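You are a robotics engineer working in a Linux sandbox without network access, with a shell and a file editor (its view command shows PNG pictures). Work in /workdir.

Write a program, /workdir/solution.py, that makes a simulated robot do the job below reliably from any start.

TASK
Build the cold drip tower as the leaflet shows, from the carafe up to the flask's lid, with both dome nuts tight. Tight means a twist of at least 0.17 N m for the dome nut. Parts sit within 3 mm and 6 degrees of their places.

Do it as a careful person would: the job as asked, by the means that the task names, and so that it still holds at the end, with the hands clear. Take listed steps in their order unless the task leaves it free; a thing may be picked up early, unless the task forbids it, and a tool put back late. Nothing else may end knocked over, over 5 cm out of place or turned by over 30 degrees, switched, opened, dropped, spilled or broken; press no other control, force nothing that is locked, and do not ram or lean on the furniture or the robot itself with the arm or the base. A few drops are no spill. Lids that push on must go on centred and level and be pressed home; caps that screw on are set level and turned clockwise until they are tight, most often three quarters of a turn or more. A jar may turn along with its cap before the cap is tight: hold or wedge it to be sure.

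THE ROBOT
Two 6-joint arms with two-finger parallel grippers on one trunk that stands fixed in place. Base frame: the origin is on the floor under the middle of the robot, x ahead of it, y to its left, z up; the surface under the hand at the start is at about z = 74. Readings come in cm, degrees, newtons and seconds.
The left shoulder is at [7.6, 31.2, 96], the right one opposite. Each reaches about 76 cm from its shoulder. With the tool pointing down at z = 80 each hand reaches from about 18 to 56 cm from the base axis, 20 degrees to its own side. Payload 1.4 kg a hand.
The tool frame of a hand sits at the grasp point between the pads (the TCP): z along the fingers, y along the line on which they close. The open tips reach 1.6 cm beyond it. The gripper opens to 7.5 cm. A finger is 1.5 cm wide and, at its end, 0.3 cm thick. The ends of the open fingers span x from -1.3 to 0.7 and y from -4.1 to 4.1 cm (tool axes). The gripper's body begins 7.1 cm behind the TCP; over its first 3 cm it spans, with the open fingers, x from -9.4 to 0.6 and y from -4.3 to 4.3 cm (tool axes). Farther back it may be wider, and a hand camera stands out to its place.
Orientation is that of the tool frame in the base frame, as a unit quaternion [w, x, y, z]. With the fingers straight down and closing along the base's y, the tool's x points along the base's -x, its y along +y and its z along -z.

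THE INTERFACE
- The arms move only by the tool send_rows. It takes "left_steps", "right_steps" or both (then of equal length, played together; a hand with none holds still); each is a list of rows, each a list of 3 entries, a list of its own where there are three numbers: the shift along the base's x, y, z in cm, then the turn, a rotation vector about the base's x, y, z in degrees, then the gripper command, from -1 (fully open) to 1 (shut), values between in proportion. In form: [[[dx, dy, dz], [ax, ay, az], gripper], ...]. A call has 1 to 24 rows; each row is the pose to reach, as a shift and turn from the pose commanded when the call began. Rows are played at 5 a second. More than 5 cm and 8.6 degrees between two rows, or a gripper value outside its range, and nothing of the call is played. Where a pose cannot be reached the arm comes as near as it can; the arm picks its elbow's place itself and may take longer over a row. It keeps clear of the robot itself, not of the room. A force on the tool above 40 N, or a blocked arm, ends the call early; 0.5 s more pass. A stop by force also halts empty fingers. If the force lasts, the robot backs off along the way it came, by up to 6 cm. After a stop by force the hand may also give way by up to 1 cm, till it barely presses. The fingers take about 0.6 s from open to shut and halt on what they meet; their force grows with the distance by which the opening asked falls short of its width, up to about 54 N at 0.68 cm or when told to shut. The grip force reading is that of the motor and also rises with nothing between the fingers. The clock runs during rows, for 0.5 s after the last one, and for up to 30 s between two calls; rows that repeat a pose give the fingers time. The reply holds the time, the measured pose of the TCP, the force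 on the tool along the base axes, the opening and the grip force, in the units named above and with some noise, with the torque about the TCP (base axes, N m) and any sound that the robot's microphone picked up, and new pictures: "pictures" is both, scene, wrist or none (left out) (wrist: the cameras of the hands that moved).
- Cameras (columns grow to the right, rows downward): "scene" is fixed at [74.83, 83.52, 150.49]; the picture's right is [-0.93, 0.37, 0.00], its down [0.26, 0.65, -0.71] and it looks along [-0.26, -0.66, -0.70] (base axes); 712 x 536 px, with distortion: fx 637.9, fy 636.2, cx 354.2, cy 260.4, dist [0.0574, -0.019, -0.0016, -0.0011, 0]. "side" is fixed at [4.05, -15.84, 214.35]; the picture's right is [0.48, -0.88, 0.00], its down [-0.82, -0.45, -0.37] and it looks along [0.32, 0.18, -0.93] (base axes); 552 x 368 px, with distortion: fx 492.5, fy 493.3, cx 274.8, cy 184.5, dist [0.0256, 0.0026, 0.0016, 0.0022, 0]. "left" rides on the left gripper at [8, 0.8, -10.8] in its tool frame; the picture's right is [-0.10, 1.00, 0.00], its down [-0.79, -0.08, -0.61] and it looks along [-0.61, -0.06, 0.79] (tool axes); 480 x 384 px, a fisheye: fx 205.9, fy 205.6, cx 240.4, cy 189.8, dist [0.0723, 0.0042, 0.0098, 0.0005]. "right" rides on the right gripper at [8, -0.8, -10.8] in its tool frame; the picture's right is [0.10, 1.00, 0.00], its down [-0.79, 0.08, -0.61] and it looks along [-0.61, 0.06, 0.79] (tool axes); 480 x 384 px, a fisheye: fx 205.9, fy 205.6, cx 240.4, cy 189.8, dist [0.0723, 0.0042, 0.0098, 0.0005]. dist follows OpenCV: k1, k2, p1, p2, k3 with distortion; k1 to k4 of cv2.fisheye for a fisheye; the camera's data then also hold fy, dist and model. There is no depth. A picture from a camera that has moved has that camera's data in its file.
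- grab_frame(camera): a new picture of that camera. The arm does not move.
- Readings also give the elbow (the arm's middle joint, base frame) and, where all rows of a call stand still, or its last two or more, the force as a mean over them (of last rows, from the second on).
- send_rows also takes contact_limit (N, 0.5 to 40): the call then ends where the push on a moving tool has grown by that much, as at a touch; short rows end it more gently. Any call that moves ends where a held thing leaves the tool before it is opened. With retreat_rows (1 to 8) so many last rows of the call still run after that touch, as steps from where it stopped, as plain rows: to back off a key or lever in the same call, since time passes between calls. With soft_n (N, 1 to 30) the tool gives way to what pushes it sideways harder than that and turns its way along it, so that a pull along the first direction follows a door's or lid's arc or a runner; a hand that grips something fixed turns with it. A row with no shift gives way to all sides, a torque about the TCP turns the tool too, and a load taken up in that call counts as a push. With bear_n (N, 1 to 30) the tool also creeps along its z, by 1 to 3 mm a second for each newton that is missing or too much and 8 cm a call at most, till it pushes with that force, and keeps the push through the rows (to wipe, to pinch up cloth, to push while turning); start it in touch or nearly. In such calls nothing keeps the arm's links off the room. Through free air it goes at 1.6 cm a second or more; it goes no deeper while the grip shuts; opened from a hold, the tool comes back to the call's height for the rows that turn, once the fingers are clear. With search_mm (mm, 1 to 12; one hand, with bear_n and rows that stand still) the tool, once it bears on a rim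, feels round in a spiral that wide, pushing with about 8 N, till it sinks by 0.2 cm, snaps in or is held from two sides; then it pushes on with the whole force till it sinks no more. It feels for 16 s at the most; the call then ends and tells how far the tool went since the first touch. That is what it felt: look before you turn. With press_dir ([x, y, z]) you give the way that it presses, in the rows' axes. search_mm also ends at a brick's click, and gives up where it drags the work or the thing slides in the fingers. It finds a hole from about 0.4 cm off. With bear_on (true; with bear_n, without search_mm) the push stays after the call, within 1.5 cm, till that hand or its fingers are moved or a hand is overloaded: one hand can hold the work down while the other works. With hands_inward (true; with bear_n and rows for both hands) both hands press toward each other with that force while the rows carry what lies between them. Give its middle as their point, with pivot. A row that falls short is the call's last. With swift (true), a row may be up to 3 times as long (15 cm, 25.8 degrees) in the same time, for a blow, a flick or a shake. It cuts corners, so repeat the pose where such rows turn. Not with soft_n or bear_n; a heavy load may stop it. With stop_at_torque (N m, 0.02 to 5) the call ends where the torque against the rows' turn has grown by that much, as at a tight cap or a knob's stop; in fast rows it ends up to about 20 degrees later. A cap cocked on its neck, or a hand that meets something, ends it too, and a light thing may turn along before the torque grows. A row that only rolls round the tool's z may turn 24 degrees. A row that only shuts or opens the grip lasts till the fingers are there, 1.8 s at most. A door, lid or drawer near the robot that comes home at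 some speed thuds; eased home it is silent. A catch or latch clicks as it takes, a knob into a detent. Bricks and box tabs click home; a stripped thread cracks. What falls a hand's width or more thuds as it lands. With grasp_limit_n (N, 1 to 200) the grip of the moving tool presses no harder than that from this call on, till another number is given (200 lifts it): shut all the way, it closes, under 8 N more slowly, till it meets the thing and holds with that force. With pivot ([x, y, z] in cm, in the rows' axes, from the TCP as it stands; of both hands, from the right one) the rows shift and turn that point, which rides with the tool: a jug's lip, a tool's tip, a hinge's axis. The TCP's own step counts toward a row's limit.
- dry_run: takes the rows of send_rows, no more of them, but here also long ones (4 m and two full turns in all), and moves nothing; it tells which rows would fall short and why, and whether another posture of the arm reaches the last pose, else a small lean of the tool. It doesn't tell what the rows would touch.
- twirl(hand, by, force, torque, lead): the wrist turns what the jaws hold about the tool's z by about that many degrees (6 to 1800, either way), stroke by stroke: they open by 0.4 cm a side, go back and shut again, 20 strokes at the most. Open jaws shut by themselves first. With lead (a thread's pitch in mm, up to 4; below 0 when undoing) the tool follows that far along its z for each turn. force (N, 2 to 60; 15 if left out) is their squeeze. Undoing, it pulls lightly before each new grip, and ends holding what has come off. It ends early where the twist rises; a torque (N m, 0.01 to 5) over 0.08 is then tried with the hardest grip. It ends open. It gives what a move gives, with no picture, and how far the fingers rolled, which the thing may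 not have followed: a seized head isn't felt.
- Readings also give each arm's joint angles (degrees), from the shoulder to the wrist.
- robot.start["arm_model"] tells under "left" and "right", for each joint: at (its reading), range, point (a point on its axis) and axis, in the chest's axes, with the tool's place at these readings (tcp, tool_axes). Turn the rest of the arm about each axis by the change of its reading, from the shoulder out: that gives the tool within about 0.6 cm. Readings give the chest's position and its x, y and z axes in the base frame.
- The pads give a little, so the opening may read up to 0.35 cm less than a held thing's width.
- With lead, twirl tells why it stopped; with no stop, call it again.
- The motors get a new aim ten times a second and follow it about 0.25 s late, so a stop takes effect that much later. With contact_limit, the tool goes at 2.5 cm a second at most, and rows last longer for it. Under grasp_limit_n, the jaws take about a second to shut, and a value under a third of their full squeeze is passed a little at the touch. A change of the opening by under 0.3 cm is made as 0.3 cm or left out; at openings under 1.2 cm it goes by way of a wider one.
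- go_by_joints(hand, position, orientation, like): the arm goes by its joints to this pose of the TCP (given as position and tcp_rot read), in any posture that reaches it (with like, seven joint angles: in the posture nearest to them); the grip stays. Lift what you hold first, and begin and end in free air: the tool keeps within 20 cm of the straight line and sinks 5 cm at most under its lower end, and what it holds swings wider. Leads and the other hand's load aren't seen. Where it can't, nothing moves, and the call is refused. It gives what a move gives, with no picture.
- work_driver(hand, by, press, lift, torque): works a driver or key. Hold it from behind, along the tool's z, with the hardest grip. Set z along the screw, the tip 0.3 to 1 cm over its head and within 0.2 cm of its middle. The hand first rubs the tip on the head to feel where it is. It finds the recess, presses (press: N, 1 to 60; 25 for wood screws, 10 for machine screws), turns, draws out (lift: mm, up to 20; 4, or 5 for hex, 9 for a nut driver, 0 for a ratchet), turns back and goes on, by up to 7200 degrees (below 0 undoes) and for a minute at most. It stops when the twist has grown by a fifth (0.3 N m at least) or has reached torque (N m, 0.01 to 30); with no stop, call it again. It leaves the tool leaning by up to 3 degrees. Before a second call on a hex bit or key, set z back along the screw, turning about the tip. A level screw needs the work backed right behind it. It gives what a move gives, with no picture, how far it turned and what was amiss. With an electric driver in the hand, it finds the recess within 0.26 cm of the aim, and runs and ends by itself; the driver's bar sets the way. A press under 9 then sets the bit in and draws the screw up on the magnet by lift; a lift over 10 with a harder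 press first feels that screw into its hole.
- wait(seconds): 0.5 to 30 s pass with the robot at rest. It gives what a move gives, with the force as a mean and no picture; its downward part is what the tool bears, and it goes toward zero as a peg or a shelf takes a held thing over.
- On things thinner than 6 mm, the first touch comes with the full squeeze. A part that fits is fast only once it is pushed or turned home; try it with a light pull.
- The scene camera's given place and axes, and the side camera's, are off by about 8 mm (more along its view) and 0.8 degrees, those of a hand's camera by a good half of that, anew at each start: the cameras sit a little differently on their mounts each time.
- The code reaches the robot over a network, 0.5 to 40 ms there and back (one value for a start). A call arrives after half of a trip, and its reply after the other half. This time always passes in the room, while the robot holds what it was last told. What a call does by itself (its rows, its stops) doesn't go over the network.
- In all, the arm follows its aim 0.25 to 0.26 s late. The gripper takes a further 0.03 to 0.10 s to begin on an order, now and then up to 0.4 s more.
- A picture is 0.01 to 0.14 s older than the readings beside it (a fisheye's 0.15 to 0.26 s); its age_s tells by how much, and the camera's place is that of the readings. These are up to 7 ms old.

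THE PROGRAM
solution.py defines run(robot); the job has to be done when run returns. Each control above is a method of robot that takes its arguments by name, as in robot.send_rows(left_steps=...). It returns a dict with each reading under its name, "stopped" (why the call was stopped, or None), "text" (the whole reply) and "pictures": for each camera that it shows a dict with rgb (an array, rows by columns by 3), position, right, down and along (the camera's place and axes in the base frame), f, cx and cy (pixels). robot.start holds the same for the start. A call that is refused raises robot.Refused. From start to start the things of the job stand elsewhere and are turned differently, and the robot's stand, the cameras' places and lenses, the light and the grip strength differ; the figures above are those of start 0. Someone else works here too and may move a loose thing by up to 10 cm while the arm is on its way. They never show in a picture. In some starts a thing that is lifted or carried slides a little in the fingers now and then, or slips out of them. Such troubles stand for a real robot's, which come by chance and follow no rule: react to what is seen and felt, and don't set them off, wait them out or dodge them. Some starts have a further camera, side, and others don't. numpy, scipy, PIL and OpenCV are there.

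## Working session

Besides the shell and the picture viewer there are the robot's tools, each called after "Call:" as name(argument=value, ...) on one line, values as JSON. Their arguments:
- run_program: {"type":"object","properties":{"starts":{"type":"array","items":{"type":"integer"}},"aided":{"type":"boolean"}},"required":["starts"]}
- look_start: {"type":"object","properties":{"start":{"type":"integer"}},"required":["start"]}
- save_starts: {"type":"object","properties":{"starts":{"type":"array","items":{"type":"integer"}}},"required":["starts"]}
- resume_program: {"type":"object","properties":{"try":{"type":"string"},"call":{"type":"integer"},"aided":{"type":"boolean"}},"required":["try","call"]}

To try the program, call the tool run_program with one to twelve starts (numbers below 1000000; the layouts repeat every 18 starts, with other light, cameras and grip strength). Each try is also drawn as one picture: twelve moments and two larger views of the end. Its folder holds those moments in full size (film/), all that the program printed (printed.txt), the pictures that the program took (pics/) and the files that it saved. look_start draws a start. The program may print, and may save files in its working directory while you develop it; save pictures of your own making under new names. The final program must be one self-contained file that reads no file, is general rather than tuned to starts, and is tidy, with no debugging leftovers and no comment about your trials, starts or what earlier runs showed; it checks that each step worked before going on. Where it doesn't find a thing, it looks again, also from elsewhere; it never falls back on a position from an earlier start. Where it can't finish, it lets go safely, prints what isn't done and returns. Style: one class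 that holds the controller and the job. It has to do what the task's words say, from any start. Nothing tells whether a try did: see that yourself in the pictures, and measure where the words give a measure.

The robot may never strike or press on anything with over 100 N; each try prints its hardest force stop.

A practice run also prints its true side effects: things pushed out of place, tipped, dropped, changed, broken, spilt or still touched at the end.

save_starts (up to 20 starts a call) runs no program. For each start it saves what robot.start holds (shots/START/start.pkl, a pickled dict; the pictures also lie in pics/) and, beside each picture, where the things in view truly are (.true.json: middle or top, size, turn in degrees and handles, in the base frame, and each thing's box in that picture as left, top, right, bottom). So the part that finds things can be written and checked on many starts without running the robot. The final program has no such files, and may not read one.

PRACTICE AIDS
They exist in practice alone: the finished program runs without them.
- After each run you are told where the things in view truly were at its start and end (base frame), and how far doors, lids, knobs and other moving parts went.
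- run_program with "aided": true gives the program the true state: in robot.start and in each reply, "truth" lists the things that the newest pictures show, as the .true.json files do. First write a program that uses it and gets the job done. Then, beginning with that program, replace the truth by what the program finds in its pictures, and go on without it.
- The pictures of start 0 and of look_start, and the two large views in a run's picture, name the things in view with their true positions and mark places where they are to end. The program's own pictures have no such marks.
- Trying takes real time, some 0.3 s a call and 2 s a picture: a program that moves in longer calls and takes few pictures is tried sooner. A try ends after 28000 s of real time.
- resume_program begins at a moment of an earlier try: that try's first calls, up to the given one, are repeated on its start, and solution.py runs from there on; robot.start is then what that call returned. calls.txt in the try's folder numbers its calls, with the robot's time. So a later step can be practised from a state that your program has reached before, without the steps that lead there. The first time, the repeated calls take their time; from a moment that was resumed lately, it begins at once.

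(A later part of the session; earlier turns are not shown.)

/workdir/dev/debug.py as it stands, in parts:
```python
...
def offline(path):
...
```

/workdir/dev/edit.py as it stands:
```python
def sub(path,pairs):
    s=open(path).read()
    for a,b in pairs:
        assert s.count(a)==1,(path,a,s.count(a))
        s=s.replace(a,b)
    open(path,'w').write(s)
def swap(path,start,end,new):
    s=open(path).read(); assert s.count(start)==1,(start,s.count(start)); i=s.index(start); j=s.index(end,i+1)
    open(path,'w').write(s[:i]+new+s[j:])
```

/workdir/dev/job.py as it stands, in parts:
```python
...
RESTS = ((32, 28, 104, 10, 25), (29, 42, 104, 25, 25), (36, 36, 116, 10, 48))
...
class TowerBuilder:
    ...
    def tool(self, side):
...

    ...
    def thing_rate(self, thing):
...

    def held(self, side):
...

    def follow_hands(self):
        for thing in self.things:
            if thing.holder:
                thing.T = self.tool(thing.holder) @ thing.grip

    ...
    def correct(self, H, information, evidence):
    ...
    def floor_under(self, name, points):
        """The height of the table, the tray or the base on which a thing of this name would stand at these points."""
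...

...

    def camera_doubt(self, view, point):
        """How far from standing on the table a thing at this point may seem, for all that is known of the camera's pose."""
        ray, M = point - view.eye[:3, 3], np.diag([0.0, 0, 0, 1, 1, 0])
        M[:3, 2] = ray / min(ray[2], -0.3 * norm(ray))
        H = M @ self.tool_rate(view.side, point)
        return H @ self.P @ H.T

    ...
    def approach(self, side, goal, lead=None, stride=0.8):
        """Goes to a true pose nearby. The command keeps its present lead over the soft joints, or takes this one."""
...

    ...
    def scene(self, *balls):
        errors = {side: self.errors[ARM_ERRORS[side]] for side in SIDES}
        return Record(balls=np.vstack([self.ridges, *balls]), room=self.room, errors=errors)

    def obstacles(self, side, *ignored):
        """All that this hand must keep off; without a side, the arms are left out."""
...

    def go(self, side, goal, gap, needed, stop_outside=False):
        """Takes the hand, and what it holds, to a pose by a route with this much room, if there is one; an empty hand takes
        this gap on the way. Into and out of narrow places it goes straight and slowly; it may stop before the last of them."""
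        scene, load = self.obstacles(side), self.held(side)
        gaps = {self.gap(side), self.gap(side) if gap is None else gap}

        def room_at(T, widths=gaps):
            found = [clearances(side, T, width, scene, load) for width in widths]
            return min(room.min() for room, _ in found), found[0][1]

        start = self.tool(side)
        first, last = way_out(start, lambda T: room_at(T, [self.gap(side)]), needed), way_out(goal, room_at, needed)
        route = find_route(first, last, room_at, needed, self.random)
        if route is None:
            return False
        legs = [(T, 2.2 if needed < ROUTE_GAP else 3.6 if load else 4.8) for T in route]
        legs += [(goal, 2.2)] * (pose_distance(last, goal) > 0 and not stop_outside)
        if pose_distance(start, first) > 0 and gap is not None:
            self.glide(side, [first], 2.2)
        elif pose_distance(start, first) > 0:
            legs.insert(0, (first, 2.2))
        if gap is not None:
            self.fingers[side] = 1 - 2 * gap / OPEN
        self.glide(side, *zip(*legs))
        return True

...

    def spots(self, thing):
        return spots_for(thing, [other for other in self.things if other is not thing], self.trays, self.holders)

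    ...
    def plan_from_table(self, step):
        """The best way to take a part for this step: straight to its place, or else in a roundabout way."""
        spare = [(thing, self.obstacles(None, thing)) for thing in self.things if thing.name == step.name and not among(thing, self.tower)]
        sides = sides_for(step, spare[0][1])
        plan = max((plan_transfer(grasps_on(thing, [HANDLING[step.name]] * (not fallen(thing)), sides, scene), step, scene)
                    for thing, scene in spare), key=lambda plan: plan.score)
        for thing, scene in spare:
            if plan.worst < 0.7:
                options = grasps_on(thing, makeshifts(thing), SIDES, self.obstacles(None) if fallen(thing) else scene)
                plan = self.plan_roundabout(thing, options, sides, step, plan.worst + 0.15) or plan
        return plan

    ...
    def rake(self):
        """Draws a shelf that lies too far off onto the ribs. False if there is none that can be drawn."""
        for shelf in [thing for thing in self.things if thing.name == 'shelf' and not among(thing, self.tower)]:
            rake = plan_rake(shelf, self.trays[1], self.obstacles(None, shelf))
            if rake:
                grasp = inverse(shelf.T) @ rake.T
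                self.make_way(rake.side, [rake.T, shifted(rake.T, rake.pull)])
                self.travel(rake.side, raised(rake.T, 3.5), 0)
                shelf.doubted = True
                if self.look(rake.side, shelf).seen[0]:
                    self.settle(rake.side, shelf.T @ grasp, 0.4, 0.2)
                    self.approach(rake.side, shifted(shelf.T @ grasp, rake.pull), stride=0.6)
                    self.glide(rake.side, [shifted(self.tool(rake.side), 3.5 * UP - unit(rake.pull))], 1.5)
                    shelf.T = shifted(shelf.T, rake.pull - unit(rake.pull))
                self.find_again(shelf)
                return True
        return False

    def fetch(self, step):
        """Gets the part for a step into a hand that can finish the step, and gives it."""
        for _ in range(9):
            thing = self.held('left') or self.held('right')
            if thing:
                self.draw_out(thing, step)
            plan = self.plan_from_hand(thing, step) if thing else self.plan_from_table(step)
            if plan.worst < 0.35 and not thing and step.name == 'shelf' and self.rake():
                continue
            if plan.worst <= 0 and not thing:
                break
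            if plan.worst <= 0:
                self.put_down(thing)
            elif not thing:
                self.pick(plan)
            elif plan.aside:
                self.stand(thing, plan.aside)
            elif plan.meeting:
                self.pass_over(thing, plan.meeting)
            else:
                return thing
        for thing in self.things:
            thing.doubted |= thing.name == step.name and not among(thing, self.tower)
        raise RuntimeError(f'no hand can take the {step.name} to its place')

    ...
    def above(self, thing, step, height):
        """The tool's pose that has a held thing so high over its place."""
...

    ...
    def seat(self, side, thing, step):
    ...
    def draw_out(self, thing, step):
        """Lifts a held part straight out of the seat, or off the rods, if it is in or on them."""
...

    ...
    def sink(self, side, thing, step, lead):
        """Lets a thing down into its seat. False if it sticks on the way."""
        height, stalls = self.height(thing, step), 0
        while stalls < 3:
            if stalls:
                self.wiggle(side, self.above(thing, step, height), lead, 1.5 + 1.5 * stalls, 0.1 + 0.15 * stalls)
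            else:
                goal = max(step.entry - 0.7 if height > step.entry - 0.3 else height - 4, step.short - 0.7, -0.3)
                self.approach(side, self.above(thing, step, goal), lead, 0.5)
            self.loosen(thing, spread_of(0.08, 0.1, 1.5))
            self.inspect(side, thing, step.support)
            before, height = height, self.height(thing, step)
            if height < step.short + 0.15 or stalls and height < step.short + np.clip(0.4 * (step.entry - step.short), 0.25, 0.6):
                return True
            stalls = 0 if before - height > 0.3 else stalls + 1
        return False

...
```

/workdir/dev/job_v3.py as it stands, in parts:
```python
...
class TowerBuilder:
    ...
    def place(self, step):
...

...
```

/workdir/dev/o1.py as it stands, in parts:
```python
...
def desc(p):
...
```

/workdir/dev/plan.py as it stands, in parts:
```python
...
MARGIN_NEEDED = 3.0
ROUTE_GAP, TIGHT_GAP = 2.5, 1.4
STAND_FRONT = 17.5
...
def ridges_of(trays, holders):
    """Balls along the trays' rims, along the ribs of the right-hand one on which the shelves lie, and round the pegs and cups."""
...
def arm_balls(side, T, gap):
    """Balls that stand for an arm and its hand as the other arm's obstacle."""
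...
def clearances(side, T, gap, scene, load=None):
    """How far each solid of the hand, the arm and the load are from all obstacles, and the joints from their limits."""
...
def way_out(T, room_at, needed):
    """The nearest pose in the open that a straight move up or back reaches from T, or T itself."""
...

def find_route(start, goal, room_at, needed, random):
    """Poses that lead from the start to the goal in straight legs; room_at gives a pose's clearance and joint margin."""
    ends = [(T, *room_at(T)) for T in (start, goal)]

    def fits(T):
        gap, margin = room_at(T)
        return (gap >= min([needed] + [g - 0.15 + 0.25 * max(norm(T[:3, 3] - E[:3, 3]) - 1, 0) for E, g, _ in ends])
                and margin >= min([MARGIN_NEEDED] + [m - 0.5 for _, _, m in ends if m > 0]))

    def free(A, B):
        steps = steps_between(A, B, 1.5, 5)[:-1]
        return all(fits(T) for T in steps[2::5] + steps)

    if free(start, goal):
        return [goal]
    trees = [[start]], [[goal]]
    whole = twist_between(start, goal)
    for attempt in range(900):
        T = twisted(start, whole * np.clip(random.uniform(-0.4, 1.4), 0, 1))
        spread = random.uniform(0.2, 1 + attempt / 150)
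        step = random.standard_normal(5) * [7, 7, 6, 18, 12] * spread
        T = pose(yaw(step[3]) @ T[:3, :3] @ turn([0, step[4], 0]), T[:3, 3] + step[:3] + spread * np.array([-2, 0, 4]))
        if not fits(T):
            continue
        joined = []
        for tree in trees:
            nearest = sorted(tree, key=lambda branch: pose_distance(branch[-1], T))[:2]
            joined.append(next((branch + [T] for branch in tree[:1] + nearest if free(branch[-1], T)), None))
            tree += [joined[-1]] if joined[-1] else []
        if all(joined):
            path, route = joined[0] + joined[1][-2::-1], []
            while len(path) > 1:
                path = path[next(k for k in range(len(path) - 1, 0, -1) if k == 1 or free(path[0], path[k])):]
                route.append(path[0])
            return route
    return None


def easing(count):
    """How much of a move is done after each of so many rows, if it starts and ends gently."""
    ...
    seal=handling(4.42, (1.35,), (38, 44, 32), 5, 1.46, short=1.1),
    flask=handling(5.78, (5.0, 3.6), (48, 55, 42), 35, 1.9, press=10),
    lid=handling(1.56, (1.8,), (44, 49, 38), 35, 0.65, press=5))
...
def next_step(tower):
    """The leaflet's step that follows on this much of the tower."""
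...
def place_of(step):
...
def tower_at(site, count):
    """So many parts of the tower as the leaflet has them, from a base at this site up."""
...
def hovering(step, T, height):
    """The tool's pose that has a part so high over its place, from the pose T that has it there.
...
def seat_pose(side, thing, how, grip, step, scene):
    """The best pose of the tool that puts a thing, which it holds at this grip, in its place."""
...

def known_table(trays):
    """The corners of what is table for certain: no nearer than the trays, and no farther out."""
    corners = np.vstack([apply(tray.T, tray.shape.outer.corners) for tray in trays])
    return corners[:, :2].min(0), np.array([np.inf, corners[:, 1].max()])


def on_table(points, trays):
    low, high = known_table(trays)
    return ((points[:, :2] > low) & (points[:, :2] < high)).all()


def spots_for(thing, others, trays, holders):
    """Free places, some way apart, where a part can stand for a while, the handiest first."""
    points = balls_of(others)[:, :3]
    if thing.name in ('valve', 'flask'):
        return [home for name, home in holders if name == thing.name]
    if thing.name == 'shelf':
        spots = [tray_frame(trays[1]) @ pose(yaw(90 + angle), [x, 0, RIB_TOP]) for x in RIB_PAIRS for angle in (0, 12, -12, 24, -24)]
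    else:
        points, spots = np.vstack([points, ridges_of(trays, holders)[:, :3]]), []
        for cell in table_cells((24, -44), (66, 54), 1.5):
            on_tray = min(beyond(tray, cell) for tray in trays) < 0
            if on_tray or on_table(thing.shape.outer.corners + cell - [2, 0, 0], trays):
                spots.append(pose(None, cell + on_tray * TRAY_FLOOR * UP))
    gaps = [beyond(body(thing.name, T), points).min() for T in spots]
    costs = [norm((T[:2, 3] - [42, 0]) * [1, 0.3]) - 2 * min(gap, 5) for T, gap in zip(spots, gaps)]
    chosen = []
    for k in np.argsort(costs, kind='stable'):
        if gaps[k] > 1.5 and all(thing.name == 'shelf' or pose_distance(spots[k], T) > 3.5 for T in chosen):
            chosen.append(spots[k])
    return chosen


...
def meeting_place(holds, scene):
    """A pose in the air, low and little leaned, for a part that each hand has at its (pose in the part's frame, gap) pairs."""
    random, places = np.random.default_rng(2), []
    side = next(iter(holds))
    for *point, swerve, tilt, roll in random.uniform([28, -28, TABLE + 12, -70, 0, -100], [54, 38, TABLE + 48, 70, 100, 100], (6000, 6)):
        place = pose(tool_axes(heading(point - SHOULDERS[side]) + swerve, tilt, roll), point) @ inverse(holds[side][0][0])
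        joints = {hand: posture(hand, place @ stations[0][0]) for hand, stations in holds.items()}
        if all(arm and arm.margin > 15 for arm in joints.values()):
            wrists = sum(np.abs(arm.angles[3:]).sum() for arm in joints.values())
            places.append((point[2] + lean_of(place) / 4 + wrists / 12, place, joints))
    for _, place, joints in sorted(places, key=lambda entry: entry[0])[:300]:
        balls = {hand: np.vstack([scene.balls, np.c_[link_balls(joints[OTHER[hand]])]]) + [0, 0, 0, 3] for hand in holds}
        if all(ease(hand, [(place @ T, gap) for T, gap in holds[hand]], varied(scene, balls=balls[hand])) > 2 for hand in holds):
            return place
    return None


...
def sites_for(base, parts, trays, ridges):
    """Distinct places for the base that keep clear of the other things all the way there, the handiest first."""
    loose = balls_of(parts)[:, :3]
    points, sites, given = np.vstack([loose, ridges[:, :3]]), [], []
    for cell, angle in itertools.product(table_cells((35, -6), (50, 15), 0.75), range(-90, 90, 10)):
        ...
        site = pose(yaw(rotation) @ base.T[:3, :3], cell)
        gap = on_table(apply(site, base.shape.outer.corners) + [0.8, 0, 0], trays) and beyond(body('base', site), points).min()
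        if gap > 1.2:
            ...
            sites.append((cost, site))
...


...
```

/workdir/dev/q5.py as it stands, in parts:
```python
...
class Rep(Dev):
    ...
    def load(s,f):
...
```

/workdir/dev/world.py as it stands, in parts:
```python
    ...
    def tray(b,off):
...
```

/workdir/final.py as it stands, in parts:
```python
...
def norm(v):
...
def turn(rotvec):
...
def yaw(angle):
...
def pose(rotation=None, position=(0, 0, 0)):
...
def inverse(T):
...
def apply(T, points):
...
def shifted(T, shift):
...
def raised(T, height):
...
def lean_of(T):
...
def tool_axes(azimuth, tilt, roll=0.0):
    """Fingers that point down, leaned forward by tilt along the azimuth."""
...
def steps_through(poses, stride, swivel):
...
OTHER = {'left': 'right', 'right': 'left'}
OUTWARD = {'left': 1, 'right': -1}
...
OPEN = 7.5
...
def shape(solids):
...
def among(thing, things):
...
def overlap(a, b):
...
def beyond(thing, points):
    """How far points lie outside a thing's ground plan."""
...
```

```bash
cd /workdir/dev; grep -n "on_table\|known_table" *.py | grep -v "_0[0-9][0-9].py\|^site\|^e[0-9]\|^o[0-9]" ; cat > e5.py <<'EOT'
from edit import *
swap('plan.py','def known_table(trays):','def spots_for(','''def known_table(trays):
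    """The corners of what is table for certain: no nearer than the trays, and no farther out."""
    corners = np.vstack([apply(tray.T, tray.shape.outer.corners) for tray in trays])
    return corners[:, :2].min(0), np.array([np.inf, corners[:, 1].max()])


def inset(points, table):
    """How far all these points keep within the edges of the known table."""
    return min((points[..., :2] - table[0]).min(), (table[1] - points[..., :2]).min())


''')
sub('plan.py',[
("""if on_tray or on_table(thing.shape.outer.corners + cell - [2, 0, 0], trays):""","""if on_tray or inset(thing.shape.outer.corners + cell - [2, 0, 0], table) > 0:"""),
("""        points, spots = np.vstack([points, ridges_of(trays, holders)[:, :3]]), []""","""        points, table, spots = np.vstack([points, ridges_of(trays, holders)[:, :3]]), known_table(trays), []"""),
("""    points, sites, given = np.vstack([loose, ridges[:, :3]]), [], []""","""    points, table, sites, given = np.vstack([loose, ridges[:, :3]]), known_table(trays), [], []"""),
("""gap = on_table(apply(site, base.shape.outer.corners) + [0.8, 0, 0], trays) and beyond""","""gap = inset(apply(site, base.shape.outer.corners) + [0.8, 0, 0], table) > 0 and beyond"""),
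("""    \"\"\"A pose in the air, low and little leaned, for a part""","""    \"\"\"A pose over the table, low and little leaned, for a part"""),
("""            places.append((point[2] + lean_of(place) / 4 + wrists / 12, place, joints))""",
 """            overhang = max(EDGE_GAP - inset(place[:3, 3], scene.table), 0)
            places.append((point[2] + lean_of(place) / 4 + wrists / 12 + 3 * overhang, place, joints))"""),
("""ROUTE_GAP, TIGHT_GAP = 2.5, 1.4""","""ROUTE_GAP, TIGHT_GAP, EDGE_GAP = 2.5, 1.4, 5.0"""),
("""def find_route(start, goal, room_at, needed, random):
    \"\"\"Poses that lead from the start to the goal in straight legs; room_at gives a pose's clearance and joint margin.\"\"\"
    ends = [(T, *room_at(T)) for T in (start, goal)]

    def fits(T):
        gap, margin = room_at(T)
""","""def find_route(start, goal, room_at, needed, random, inset_at=None):
    \"\"\"Poses that lead from the start to the goal in straight legs; room_at gives a pose's clearance and joint margin.

    With inset_at, which tells how far a load is within the table's edges, the route keeps the load off those edges.\"\"\"
    ends = [(T, *room_at(T)) for T in (start, goal)]
    insets = [(T[:3, 3], inset_at(T)) for T in (start, goal) if inset_at]

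    def fits(T):
        if insets and inset_at(T) < min([EDGE_GAP] + [least - 0.5 + 0.1 * norm(T[:3, 3] - end) for end, least in insets]):
            return False
        gap, margin = room_at(T)
"""),
("""    for attempt in range(900):
""","""    for attempt in range(500 if insets else 900):
"""),
("""T[:3, 3] + step[:3] + spread * np.array([-2, 0, 4]))""","""T[:3, 3] + step[:3] + spread * np.array([2 if insets else -2, 0, 4]))"""),
("""35, 1.9, press=10)""","""35, 1.9, press=15)"""),
])
sub('job.py',[
("""room=self.room, errors=errors)""","""room=self.room, table=known_table(self.trays), errors=errors)"""),
("""        route = find_route(first, last, room_at, needed, self.random)
        if route is None:
""","""        route = load and find_route(first, last, room_at, needed, self.random, lambda T: inset((T @ load.grip)[:3, 3], scene.table))
        route = route or find_route(first, last, room_at, needed, self.random)
        if route is None:
"""),
("""    def camera_doubt(self, view, point):""","""    def ground(self, thing):
        \"\"\"Takes in that a loose thing cannot sink into what it lies on.\"\"\"
        lowest = min(apply(thing.T, thing.shape.outer.corners), key=lambda corner: corner[2])
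        depth = float(self.floor_under(thing.name, lowest)) - lowest[2]
        if 0.1 < depth < 1:
            information = np.diag([0, 0, 1000.0, 0, 0, 0])
            self.correct(self.thing_rate(thing), information, depth * information[2])

    def camera_doubt(self, view, point):"""),
("""        for _ in range(9):
            thing = self.held('left') or self.held('right')
            if thing:
                self.draw_out(thing, step)
""","""        for _ in range(9):
            for thing in self.spares(step.name):
                self.ground(thing)
            thing = self.held('left') or self.held('right')
            if thing:
                self.draw_out(thing, step)
"""),
("""        for thing in self.things:
            thing.doubted |= thing.name == step.name and not among(thing, self.tower)
""","""        for thing in self.spares(step.name):
            thing.doubted = True
"""),
("""for thing in self.things if thing.name == step.name and not among(thing, self.tower)]
        sides =""","""for thing in self.spares(step.name)]
        sides ="""),
("""        for shelf in [thing for thing in self.things if thing.name == 'shelf' and not among(thing, self.tower)]:
""","""        for shelf in self.spares('shelf'):
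"""),
("""    def spots(self, thing):""","""    def spares(self, name):
        return [thing for thing in self.things if thing.name == name and not thing.holder and not among(thing, self.tower)]

    def spots(self, thing):"""),
("""        \"\"\"Lets a thing down into its seat. False if it sticks on the way.\"\"\"
""","""        \"\"\"Lets a thing down into its seat, and once within it toward the tower's axis. False if it sticks on the way.\"\"\"
"""),
("""                goal = max(step.entry - 0.7 if height > step.entry - 0.3 else height - 4, step.short - 0.7, -0.3)
                self.approach(side, self.above(thing, step, goal), lead, 0.5)
""","""                entered = height < step.entry - 0.3
                goal = max(height - 4 if entered else step.entry - 0.7, step.short - 0.7, -0.3)
                play = (tower_at(self.tower[0].T, len(self.tower) + 1)[-1].T - place_of(step))[:3, 3] * [1, 1, 0]
                self.approach(side, shifted(self.above(thing, step, goal), entered * np.clip(play, -0.15, 0.15)), lead, 0.5)
"""),
])
EOT
python3 e5.py; cat > o9.py <<'EOT'
# routes of a carried part: how far it overhangs
from o1 import *
import job
for path in sys.argv[1:]:
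    b=offline('/workdir/runs/'+path+'.pkl'); step=next_step(b.tower)
    for t in b.spares(step.name): b.ground(t)
    p=b.plan_from_table(step)
    if p.worst<=0 or p.aside or p.meeting: print(path,step.name,desc(p)); continue
    th=p.thing; side=p.side; start=raised(th.T@p.grasp,4.5); th.grip=inverse(p.grasp); th.how=p.how
    sc=b.obstacles(None,th); _,T=seat_pose(side,th,p.how,th.grip,step,sc); goal=hovering(step,T,step.entry+2)
    o=OTHER[side]; x,y,z,az,tl=RESTS[1]; R=pose(tool_axes(az*OUTWARD[o],tl),[x,y*OUTWARD[o],z]); sc=b.scene(sc.balls,arm_balls(o,R,OPEN))
    def room_at(T): g,m=clearances(side,T,p.how.width,sc,th); return g.min(),m
    ins=lambda T:inset((T@th.grip)[:3,3],sc.table)
    f,l=way_out(start,room_at,2.5),way_out(goal,room_at,2.5); out=[]
    for k in (None,ins):
        t=time.time(); r=find_route(f,l,room_at,2.5,np.random.default_rng(1),k)
        if r: S=steps_through([f]+r,1,5); out.append('legs %d len %.0f min inset %.1f top %.0f (%.1fs)'%(len(r),len(S),min(map(ins,S)),max(T[2,3] for T in S),time.time()-t))
        else: out.append('none (%.1fs)'%(time.time()-t))
    print(path,step.name,side,'ends %.1f %.1f %.1f %.1f |'%tuple(map(ins,(start,f,l,goal))),' | '.join(out),flush=True)
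EOT
python3 o9.py 059_start135/state_t2 059_start135/state_t6 059_start137/state_{0,1,2,3,4,5,6,7,9} 059_start133/state_{0,2,3,6,9,10,11,12,13,14} 059_start123/state_{1,9,10,11,12,14}
```

```text
job.py:323:            free += [cells[:, 0] > known_table(self.trays)[0][0] + 2]
plan.py:373:def known_table(trays):
plan.py:379:def on_table(points, trays):
plan.py:380:    low, high = known_table(trays)
plan.py:395:            if on_tray or on_table(thing.shape.outer.corners + cell - [2, 0, 0], trays):
plan.py:577:        gap = on_table(apply(site, base.shape.outer.corners) + [0.8, 0, 0], trays) and beyond(body('base', site), points).min()
plan_v4.py:292:def on_table(corners, trays):
plan_v4.py:305:        if on_table(corners - [2, 0, 0], trays) and min(beyond(tray, corners).min() for tray in trays) > 1:
plan_v4.py:399:        gap = on_table(apply(site, base.shape.outer.corners), trays) and beyond(body('base', site), points).min()
plan_v5.py:292:def on_table(corners, trays):
plan_v5.py:305:        if on_table(corners - [2, 0, 0], trays) and min(beyond(tray, corners).min() for tray in trays) > 1:
plan_v5.py:399:        gap = on_table(apply(site, base.shape.outer.corners), trays) and beyond(body('base', site), points).min()
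059_start135/state_t2 nut right ends 2.9 2.9 7.6 8.3 | legs 3 len 40 min inset 2.5 top 108 (0.1s) | legs 3 len 44 min inset 3.1 top 109 (0.2s)
059_start135/state_t6 nut right ends 3.0 3.0 7.6 8.3 | legs 3 len 40 min inset 2.5 top 108 (0.1s) | legs 3 len 44 min inset 3.1 top 109 (0.2s)
059_start137/state_0 carafe left ends 5.1 4.8 11.1 11.5 | legs 3 len 44 min inset 5.0 top 94 (0.1s) | legs 4 len 57 min inset 4.8 top 94 (0.1s)
059_start137/state_1 collar left ends 6.0 6.0 9.1 11.6 | legs 2 len 34 min inset 6.5 top 96 (0.1s) | legs 2 len 35 min inset 6.5 top 96 (0.1s)
059_start137/state_2 shelf right ends 15.0 15.0 11.0 11.6 | legs 3 len 64 min inset 7.2 top 106 (0.1s) | legs 3 len 66 min inset 7.2 top 106 (0.1s)
059_start137/state_3 beaker left ends 13.7 13.0 11.1 11.6 | legs 2 len 40 min inset 11.1 top 98 (0.2s) | legs 2 len 40 min inset 11.1 top 98 (0.2s)
059_start137/state_4 filter left ends 13.8 13.8 10.8 11.6 | legs 2 len 51 min inset 9.4 top 111 (0.2s) | legs 2 len 48 min inset 10.8 top 107 (0.2s)
059_start137/state_5 dish left ends 16.2 16.2 11.4 11.6 | legs 3 len 51 min inset 11.4 top 104 (0.2s) | legs 2 len 49 min inset 11.4 top 104 (0.2s)
059_start137/state_6 spacer left ends 12.0 11.4 18.4 19.4 | legs 3 len 48 min inset 7.8 top 113 (0.1s) | legs 2 len 47 min inset 11.4 top 116 (0.2s)
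059_start137/state_7 spacer right ends 5.7 5.9 3.2 3.8 | legs 2 len 56 min inset 3.2 top 112 (0.1s) | legs 2 len 56 min inset 3.2 top 112 (0.1s)
059_start137/state_9 nut left ends 6.0 6.0 18.5 19.4 | legs 3 len 62 min inset 3.2 top 110 (0.2s) | legs 3 len 58 min inset 6.0 top 110 (0.2s)
059_start133/state_0 carafe left ends 5.0 5.0 -0.3 6.8 | legs 4 len 66 min inset -0.3 top 97 (0.4s) | legs 3 len 104 min inset -0.3 top 115 (0.8s)
059_start133/state_2 shelf right ends 14.1 14.1 6.1 7.0 | legs 3 len 61 min inset 6.1 top 109 (0.2s) | legs 3 len 46 min inset 6.1 top 108 (0.1s)
059_start133/state_3 beaker left ends 13.6 12.8 5.5 7.1 | legs 3 len 105 min inset -13.5 top 97 (0.3s) | legs 4 len 70 min inset 5.5 top 108 (0.5s)
059_start133/state_6 spacer right ends 4.4 4.4 6.5 7.2 | legs 3 len 57 min inset 4.2 top 114 (0.1s) | legs 3 len 57 min inset 5.0 top 114 (0.1s)
059_start133/state_9 nut left ends 4.7 -3.1 6.3 7.2 | legs 3 len 51 min inset -5.8 top 115 (0.1s) | legs 3 len 73 min inset -2.8 top 110 (0.9s)
059_start133/state_10 nut right ends 4.1 4.1 5.9 6.8 | legs 2 len 39 min inset 4.1 top 108 (0.1s) | legs 3 len 46 min inset 4.3 top 108 (0.1s)
059_start133/state_11 valve right ends 8.6 8.6 6.3 7.1 | legs 3 len 53 min inset 4.7 top 116 (0.1s) | legs 3 len 54 min inset 6.3 top 116 (0.1s)
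059_start133/state_12 seal left ends 6.0 6.0 7.1 7.1 | legs 2 len 58 min inset -3.9 top 109 (0.3s) | legs 3 len 74 min inset 5.2 top 119 (0.6s)
059_start133/state_13 flask left ends 22.2 22.1 6.2 7.1 | legs 3 len 55 min inset 6.2 top 115 (0.2s) | legs 3 len 48 min inset 6.2 top 115 (0.1s)
059_start133/state_14 lid left ends 6.1 6.1 6.2 7.1 | legs 2 len 62 min inset -4.6 top 121 (0.3s) | legs 3 len 61 min inset 6.2 top 118 (0.5s)
059_start123/state_1 collar left ends 6.2 6.2 16.8 18.5 | legs 2 len 37 min inset 6.8 top 96 (0.0s) | legs 2 len 36 min inset 6.7 top 96 (0.1s)
059_start123/state_9 nut left ends 5.2 5.2 25.3 26.3 | legs 2 len 45 min inset 5.6 top 107 (0.0s) | legs 3 len 59 min inset 5.8 top 107 (0.1s)
059_start123/state_10 nut right ends 4.9 4.9 10.3 10.8 | legs 2 len 54 min inset 5.0 top 107 (0.0s) | legs 2 len 54 min inset 5.1 top 107 (0.0s)
059_start123/state_11 valve right ends 9.2 9.2 17.9 18.6 | legs 3 len 49 min inset 9.4 top 109 (0.1s) | legs 3 len 49 min inset 9.5 top 109 (0.1s)
059_start123/state_12 seal left ends 5.9 6.1 17.7 18.6 | legs 3 len 53 min inset 6.3 top 111 (0.2s) | legs 2 len 61 min inset 6.4 top 116 (0.2s)
059_start123/state_14 lid left ends 5.4 5.6 17.8 18.7 | legs 3 len 50 min inset 5.7 top 117 (0.3s) | legs 2 len 52 min inset 5.7 top 121 (0.4s)
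```

```bash
cd /workdir/dev; cat > e6.py <<'EOT'
from edit import *
sub('plan.py',[
("""    trees = [[start]], [[goal]]
""","""    trees, routes = ([[start]], [[goal]]), []
"""),
("""                route.append(path[0])
            return route
    return None
""","""                route.append(path[0])
            routes.append(route)
            if len(routes) > 3:
                break
    return min(routes, key=lambda route: sum(map(pose_distance, [start] + route, route)), default=None)
"""),
])
sub('job.py',[
("""        route = load and find_route(first, last, room_at, needed, self.random, lambda T: inset((T @ load.grip)[:3, 3], scene.table))
        route = route or find_route(first, last, room_at, needed, self.random)
        if route is None:
            return False
""","""        ways = [(first, None)]
        if load:
            overhangs = inset_at(first) < min(inset_at(start), EDGE_GAP) - 1
            ways.insert(0, (start if overhangs and room_at(start)[0] > 1 else first, inset_at))
        for first, limit in ways:
            route = find_route(first, last, room_at, needed, self.random, limit)
            if route:
                break
        else:
            return False
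"""),
("""        start = self.tool(side)
        first, last =""","""        def inset_at(T):
            return inset((T @ load.grip)[:3, 3], scene.table)

        start = self.tool(side)
        first, last ="""),
])
sub('o9.py',[("""    for k in (None,ins):
""","""    for k in (None,ins):
        if k and ins(f)<min(ins(start),5)-1: out.append('g %.1f'%room_at(start)[0]); f=start
""")])
EOT
python3 e6.py; python3 o9.py 059_start133/state_{0,3,9,12,14} 059_start121/state_{0,1,3,9,10} 059_start129/state_{0,1,9,10}  059_start125/state_{0,1,9,10}
cat > o10.py <<'EOT'
# feasibility of plans for a nut dropped upright (or lying) at random places
from o1 import *
rs=np.random.default_rng(int(sys.argv[1])); n=0; bad=0
for path in sys.argv[3:]:
    b=offline('/workdir/runs/'+path+'.pkl'); step=next_step(b.tower); nut=b.spares(step.name)[0]
    b.things=[t for t in b.things if not among(t,b.spares(step.name)[1:])]; home=nut.T[:3,3].copy(); low,high=known_table(b.trays); out=[]
    for k in range(6):
        while 1:
            p=np.r_[home[:2]+rs.uniform([-4,-6],[8,16]),0]
            if p[0]<low[0]+0.5 or min(abs(beyond(t,p+[0,0,74])) for t in b.trays)<1.4 or abs(beyond(b.tower[0],p+[0,0,74]))<1.3: continue
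            p[2]=b.floor_under('nut',p); nut.T=pose(None,p)
            if sys.argv[2]=='lie': nut.T=pose(yaw(rs.uniform(0,360))@turn([0,90,0]),p+[0,0,1.2])
            if not any(overlap(nut,o) for o in b.things if o is not nut and o.name!='base'): break
        t=time.time(); pl=b.plan_from_table(step); out.append('%.1f%s'%(pl.worst,'' if pl.worst<=0 else 'a' if pl.aside else 'm' if pl.meeting else '')+('' if pl.worst>0 else str(p)))
    print(path,'edge %.0f'%low[0],'base',b.tower[0].T[:2,3],*out,flush=True)
EOT
(python3 o10.py 1 up 059_start{121,123,125,126,127,129}/state_9 059_start{131,133,134,135}/state_10 > /tmp/a.txt 2>&1 &); timeout 400 python3 o10.py 2 lie 059_start{121,123,126,127}/state_9 059_start{133,135}/state_10; cat /tmp/a.txt
```

```text
059_start133/state_0 carafe left ends 5.0 5.0 -0.3 6.8 | legs 4 len 69 min inset -0.3 top 97 (0.6s) | legs 3 len 104 min inset -0.3 top 115 (1.0s)
059_start133/state_3 beaker left ends 13.6 12.8 5.5 7.1 | legs 4 len 67 min inset -0.8 top 111 (0.6s) | legs 4 len 70 min inset 5.5 top 108 (0.7s)
059_start133/state_9 nut left ends 4.7 4.7 6.3 7.2 | legs 3 len 47 min inset -6.5 top 109 (0.2s) | g 2.1 | none (0.7s)
059_start133/state_12 seal left ends 6.0 6.0 7.1 7.1 | legs 2 len 58 min inset -3.9 top 109 (0.5s) | legs 3 len 59 min inset 6.4 top 110 (0.7s)
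059_start133/state_14 lid left ends 6.1 6.1 6.2 7.1 | legs 3 len 56 min inset -2.9 top 117 (0.6s) | legs 3 len 61 min inset 6.2 top 118 (0.7s)
059_start121/state_0 carafe left ends 5.6 5.5 -0.8 6.3 | legs 4 len 66 min inset -3.8 top 97 (0.5s) | legs 4 len 108 min inset -0.8 top 125 (1.7s)
059_start121/state_1 collar left ends 5.5 5.5 0.3 7.1 | legs 3 len 59 min inset -7.9 top 95 (0.5s) | legs 4 len 50 min inset 0.3 top 96 (1.0s)
059_start121/state_3 beaker left ends 14.4 13.7 5.6 7.2 | legs 4 len 66 min inset -1.1 top 111 (0.6s) | legs 4 len 68 min inset 5.6 top 108 (0.7s)
059_start121/state_9 nut left ends 5.8 5.8 6.2 7.3 | legs 4 len 51 min inset 0.4 top 113 (0.3s) | none (0.8s)
059_start121/state_10 nut right ends 5.0 5.0 6.2 7.0 | legs 2 len 39 min inset 5.0 top 108 (0.2s) | legs 2 len 38 min inset 5.0 top 108 (0.2s)
059_start129/state_0 carafe left ends 5.2 5.2 -1.4 5.7 | legs 3 len 63 min inset -1.4 top 97 (0.5s) | legs 4 len 114 min inset -1.4 top 125 (1.4s)
059_start129/state_1 collar left ends 5.6 5.6 -1.1 5.7 | legs 2 len 55 min inset -9.3 top 95 (0.5s) | legs 3 len 46 min inset -1.1 top 96 (0.9s)
059_start129/state_9 nut left ends 4.4 4.4 5.0 5.9 | legs 3 len 63 min inset -5.8 top 108 (0.3s) | none (0.6s)
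059_start129/state_10 nut right ends 4.4 4.4 4.3 5.2 | legs 2 len 43 min inset 3.1 top 108 (0.2s) | legs 2 len 45 min inset 4.3 top 109 (0.2s)
059_start125/state_0 carafe left ends 5.2 5.1 -1.1 6.0 | legs 3 len 60 min inset -1.1 top 97 (0.4s) | legs 4 len 112 min inset -1.1 top 125 (1.4s)
059_start125/state_1 collar left ends 6.7 6.7 -0.8 6.2 | legs 2 len 48 min inset -0.8 top 96 (0.2s) | legs 2 len 54 min inset -0.8 top 106 (0.5s)
059_start125/state_9 nut left ends 5.2 4.8 5.8 6.7 | legs 3 len 63 min inset -5.0 top 108 (0.2s) | none (0.6s)
059_start125/state_10 nut right ends 4.7 4.7 4.7 5.6 | legs 2 len 43 min inset 3.5 top 108 (0.2s) | legs 2 len 45 min inset 4.7 top 109 (0.2s)
059_start121/state_9 edge 38 base [44.78  8.8 ] 0.5m 0.3m -9.0[ 41.85 -15.87  74.4 ] 0.4m 0.3m 0.5m
059_start123/state_9 edge 18 base [36.82 11.72] 0.5m 0.5m -9.0[22.02  2.12 74.  ] -9.0[29.78 -3.16 74.  ] 0.5m 0.3m
059_start126/state_9 edge 33 base [40.2  5.9] 0.5m 0.5m -9.0[40.99 -7.7  74.4 ] 0.6m -9.0[39.67 -0.89 76.15] 0.3m
059_start127/state_9 edge 28 base [38.12  6.14] 0.5m 0.5m -9.0[ 35.24 -23.85  74.4 ] 0.5m -9.0[ 36.78 -26.35  74.4 ] -9.0[ 32.1  -22.33  74.4 ]
059_start133/state_10 edge 39 base [46.18  2.43] -9.0[ 50.37 -18.99  74.4 ] 0.3m -9.0[ 51.03 -26.44  74.4 ] 0.3m -9.0[ 41.02 -31.63  74.4 ] -9.0[ 42.88 -22.75  74.4 ]
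059_start135/state_10 edge 23 base [38.67  4.78] 0.5m 0.6m -9.0[ 28.62 -17.33  74.4 ] -9.0[ 33.54 -14.58  74.4 ] -9.0[ 34.86 -18.52  74.4 ] -9.0[ 26.2  -18.38  74.4 ]
059_start121/state_9 edge 38 base [44.78  8.8 ] 2.1 2.1 1.5a 2.3 2.1 1.2
059_start123/state_9 edge 18 base [36.82 11.72] 2.0 -9.0[25.41  4.24 74.  ] -9.0[31.13 -1.39 74.  ] 1.8 -9.0[21.52  4.   74.  ] 2.1
059_start125/state_9 edge 38 base [43.75 -1.81] 1.1a 1.1a 1.1a 1.1a 1.1a 1.1a
059_start126/state_9 edge 33 base [40.2  5.9] 2.3 -9.0[42.83  1.21 76.15] 1.1 2.2 1.5 1.2
059_start127/state_9 edge 28 base [38.12  6.14] 2.0 1.8 1.3a 1.3a 1.3a 1.3a
059_start129/state_9 edge 38 base [43.95  1.56] 2.2 1.8a 2.0a 1.5 -9.0[ 40.01 -13.43  74.  ] -9.0[ 43.31 -11.41  74.  ]
059_start131/state_10 edge 17 base [38.57  6.96] 1.8 -9.0[29.95 -3.62 74.  ] 2.1 2.1 1.8 0.3
059_start133/state_10 edge 39 base [46.18  2.43] 2.3 1.9 2.3 1.6 1.2 1.7
059_start134/state_10 edge 22 base [40.95  4.66] 1.7 1.0 0.1 1.6 1.7 1.8
059_start135/state_10 edge 23 base [38.67  4.78] 0.3 2.3 1.0a 1.2 1.4 1.2
```

```bash
cd /workdir/dev; cat > e7.py <<'EOT'
from edit import *
sub('plan.py',[
("""    With inset_at, which tells how far a load is within the table's edges, the route keeps the load off those edges.\"\"\"
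    ends = [(T, *room_at(T)) for T in (start, goal)]
    insets = [(T[:3, 3], inset_at(T)) for T in (start, goal) if inset_at]

    def fits(T):
        if insets and inset_at(T) < min([EDGE_GAP] + [least - 0.5 + 0.1 * norm(T[:3, 3] - end) for end, least in insets]):
            return False
""","""    inset_at tells how far a load is within the table's edges; the route takes it no farther out than it has to.\"\"\"
    ends = [(T, *room_at(T)) for T in (start, goal)]
    least = min(EDGE_GAP, inset_at(start), inset_at(goal))

    def fits(T):
"""),
("needed, random, inset_at=None):","needed, random, inset_at):"),
("range(500 if insets else 900)","range(1200)"),
("""spread = random.uniform(0.2, 1 + attempt / 150)""","""spread = random.uniform(0.2, 1 + attempt / 200)"""),
("""np.array([2 if insets else -2, 0, 4]))
        if not fits(T):""","""np.array([-2, 0, 4]))
        if inset_at(T) < least - (attempt / 200) ** 2 or not fits(T):"""),
("""            if len(routes) > 3:
                break
""","""        if attempt > 25 * (4 - len(routes)) ** 3 > -1 and routes or len(routes) > 3:
            break
"""),
])
sub('plan.py',[("""        if attempt > 25 * (4 - len(routes)) ** 3 > -1 and routes or len(routes) > 3:
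            break
""","""            if len(routes) > 3 or attempt > 300:
                break
""")])
swap('job.py',"""        ways = [(first, None)]""","""        legs = [(T, 2.2 if""","""        route = find_route(first, last, room_at, needed, self.random, inset_at)
        if route is None:
            return False
""")
sub('job.py',[("""            return inset((T @ load.grip)[:3, 3], scene.table)
""","""            return inset((T @ load.grip)[:3, 3], scene.table) if load else np.inf
""")])
sub('o9.py',[("""    for k in (None,ins):
        if k and ins(f)<min(ins(start),5)-1: out.append('g %.1f'%room_at(start)[0]); f=start
""","""    for k in (lambda T:99,ins):
""")])
EOT
python3 e7.py; sed -n '/^def find_route/,/^def easing/p' plan.py;  python3 o9.py 059_start133/state_{0,3,9,12,14} 059_start121/state_{0,1,3,9,10} 059_start129/state_{0,1,9,10}  059_start125/state_{0,1,9,10} 059_start137/state_9
```

```text
def find_route(start, goal, room_at, needed, random, inset_at):
    """Poses that lead from the start to the goal in straight legs; room_at gives a pose's clearance and joint margin.

    inset_at tells how far a load is within the table's edges; the route takes it no farther out than it has to."""
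    ends = [(T, *room_at(T)) for T in (start, goal)]
    least = min(EDGE_GAP, inset_at(start), inset_at(goal))

    def fits(T):
        gap, margin = room_at(T)
        return (gap >= min([needed] + [g - 0.15 + 0.25 * max(norm(T[:3, 3] - E[:3, 3]) - 1, 0) for E, g, _ in ends])
                and margin >= min([MARGIN_NEEDED] + [m - 0.5 for _, _, m in ends if m > 0]))

    def free(A, B):
        steps = steps_between(A, B, 1.5, 5)[:-1]
        return all(fits(T) for T in steps[2::5] + steps)

    if free(start, goal):
        return [goal]
    trees, routes = ([[start]], [[goal]]), []
    whole = twist_between(start, goal)
    for attempt in range(1200):
        T = twisted(start, whole * np.clip(random.uniform(-0.4, 1.4), 0, 1))
        spread = random.uniform(0.2, 1 + attempt / 200)
        step = random.standard_normal(5) * [7, 7, 6, 18, 12] * spread
        T = pose(yaw(step[3]) @ T[:3, :3] @ turn([0, step[4], 0]), T[:3, 3] + step[:3] + spread * np.array([-2, 0, 4]))
        if inset_at(T) < least - (attempt / 200) ** 2 or not fits(T):
            continue
        joined = []
        for tree in trees:
            nearest = sorted(tree, key=lambda branch: pose_distance(branch[-1], T))[:2]
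            joined.append(next((branch + [T] for branch in tree[:1] + nearest if free(branch[-1], T)), None))
            tree += [joined[-1]] if joined[-1] else []
        if all(joined):
            path, route = joined[0] + joined[1][-2::-1], []
            while len(path) > 1:
                path = path[next(k for k in range(len(path) - 1, 0, -1) if k == 1 or free(path[0], path[k])):]
                route.append(path[0])
            routes.append(route)
            if len(routes) > 3 or attempt > 300:
                break
    return min(routes, key=lambda route: sum(map(pose_distance, [start] + route, route)), default=None)


def easing(count):
059_start133/state_0 carafe left ends 5.0 5.0 -0.3 6.8 | legs 4 len 69 min inset -3.2 top 96 (0.6s) | legs 4 len 65 min inset -0.3 top 96 (0.6s)
059_start133/state_3 beaker left ends 13.6 12.8 5.5 7.1 | legs 5 len 65 min inset 0.4 top 109 (0.6s) | legs 5 len 82 min inset 5.5 top 109 (1.6s)
059_start133/state_9 nut left ends 4.7 -3.1 6.3 7.2 | legs 3 len 47 min inset -6.4 top 109 (0.2s) | legs 3 len 46 min inset -4.1 top 110 (0.9s)
059_start133/state_12 seal left ends 6.0 6.0 7.1 7.1 | legs 2 len 58 min inset -3.5 top 109 (0.4s) | legs 3 len 55 min inset 6.3 top 108 (0.6s)
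059_start133/state_14 lid left ends 6.1 6.1 6.2 7.1 | legs 3 len 54 min inset -2.5 top 117 (0.6s) | legs 3 len 56 min inset 6.2 top 120 (0.6s)
059_start121/state_0 carafe left ends 5.6 5.5 -0.8 6.3 | legs 4 len 66 min inset -3.7 top 96 (0.5s) | legs 4 len 64 min inset -0.8 top 95 (0.5s)
059_start121/state_1 collar left ends 5.5 5.5 0.3 7.1 | legs 3 len 58 min inset -7.6 top 95 (0.4s) | legs 3 len 51 min inset 0.3 top 99 (0.4s)
059_start121/state_3 beaker left ends 14.4 13.7 5.6 7.2 | legs 5 len 65 min inset 0.1 top 109 (0.5s) | legs 5 len 82 min inset 5.6 top 109 (1.0s)
059_start121/state_9 nut left ends 5.8 5.8 6.2 7.3 | legs 4 len 51 min inset 0.5 top 112 (0.3s) | legs 4 len 51 min inset 1.3 top 111 (0.7s)
059_start121/state_10 nut right ends 5.0 5.0 6.2 7.0 | legs 2 len 39 min inset 5.0 top 108 (0.2s) | legs 2 len 39 min inset 5.0 top 108 (0.2s)
059_start129/state_0 carafe left ends 5.2 5.2 -1.4 5.7 | legs 3 len 64 min inset -1.4 top 96 (0.4s) | legs 3 len 64 min inset -1.4 top 96 (0.3s)
059_start129/state_1 collar left ends 5.6 5.6 -1.1 5.7 | legs 2 len 54 min inset -9.0 top 95 (0.4s) | legs 2 len 47 min inset -1.1 top 99 (0.6s)
059_start129/state_9 nut left ends 4.4 4.4 5.0 5.9 | legs 3 len 63 min inset -5.5 top 108 (0.3s) | legs 3 len 55 min inset -0.4 top 110 (0.9s)
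059_start129/state_10 nut right ends 4.4 4.4 4.3 5.2 | legs 2 len 43 min inset 3.1 top 108 (0.2s) | legs 3 len 45 min inset 4.3 top 108 (0.2s)
059_start125/state_0 carafe left ends 5.2 5.1 -1.1 6.0 | legs 3 len 60 min inset -1.1 top 96 (0.4s) | legs 3 len 63 min inset -1.1 top 96 (0.4s)
059_start125/state_1 collar left ends 6.7 6.7 -0.8 6.2 | legs 3 len 55 min inset -8.8 top 96 (0.4s) | legs 3 len 47 min inset -0.8 top 99 (0.5s)
059_start125/state_9 nut left ends 5.2 4.8 5.8 6.7 | legs 3 len 62 min inset -4.6 top 108 (0.3s) | legs 3 len 53 min inset -3.5 top 107 (1.0s)
059_start125/state_10 nut right ends 4.7 4.7 4.7 5.6 | legs 2 len 43 min inset 3.5 top 108 (0.2s) | legs 3 len 45 min inset 4.7 top 108 (0.3s)
059_start137/state_9 nut left ends 6.0 6.0 18.5 19.4 | legs 3 len 47 min inset 3.3 top 108 (0.4s) | legs 2 len 58 min inset 6.2 top 117 (0.5s)
```

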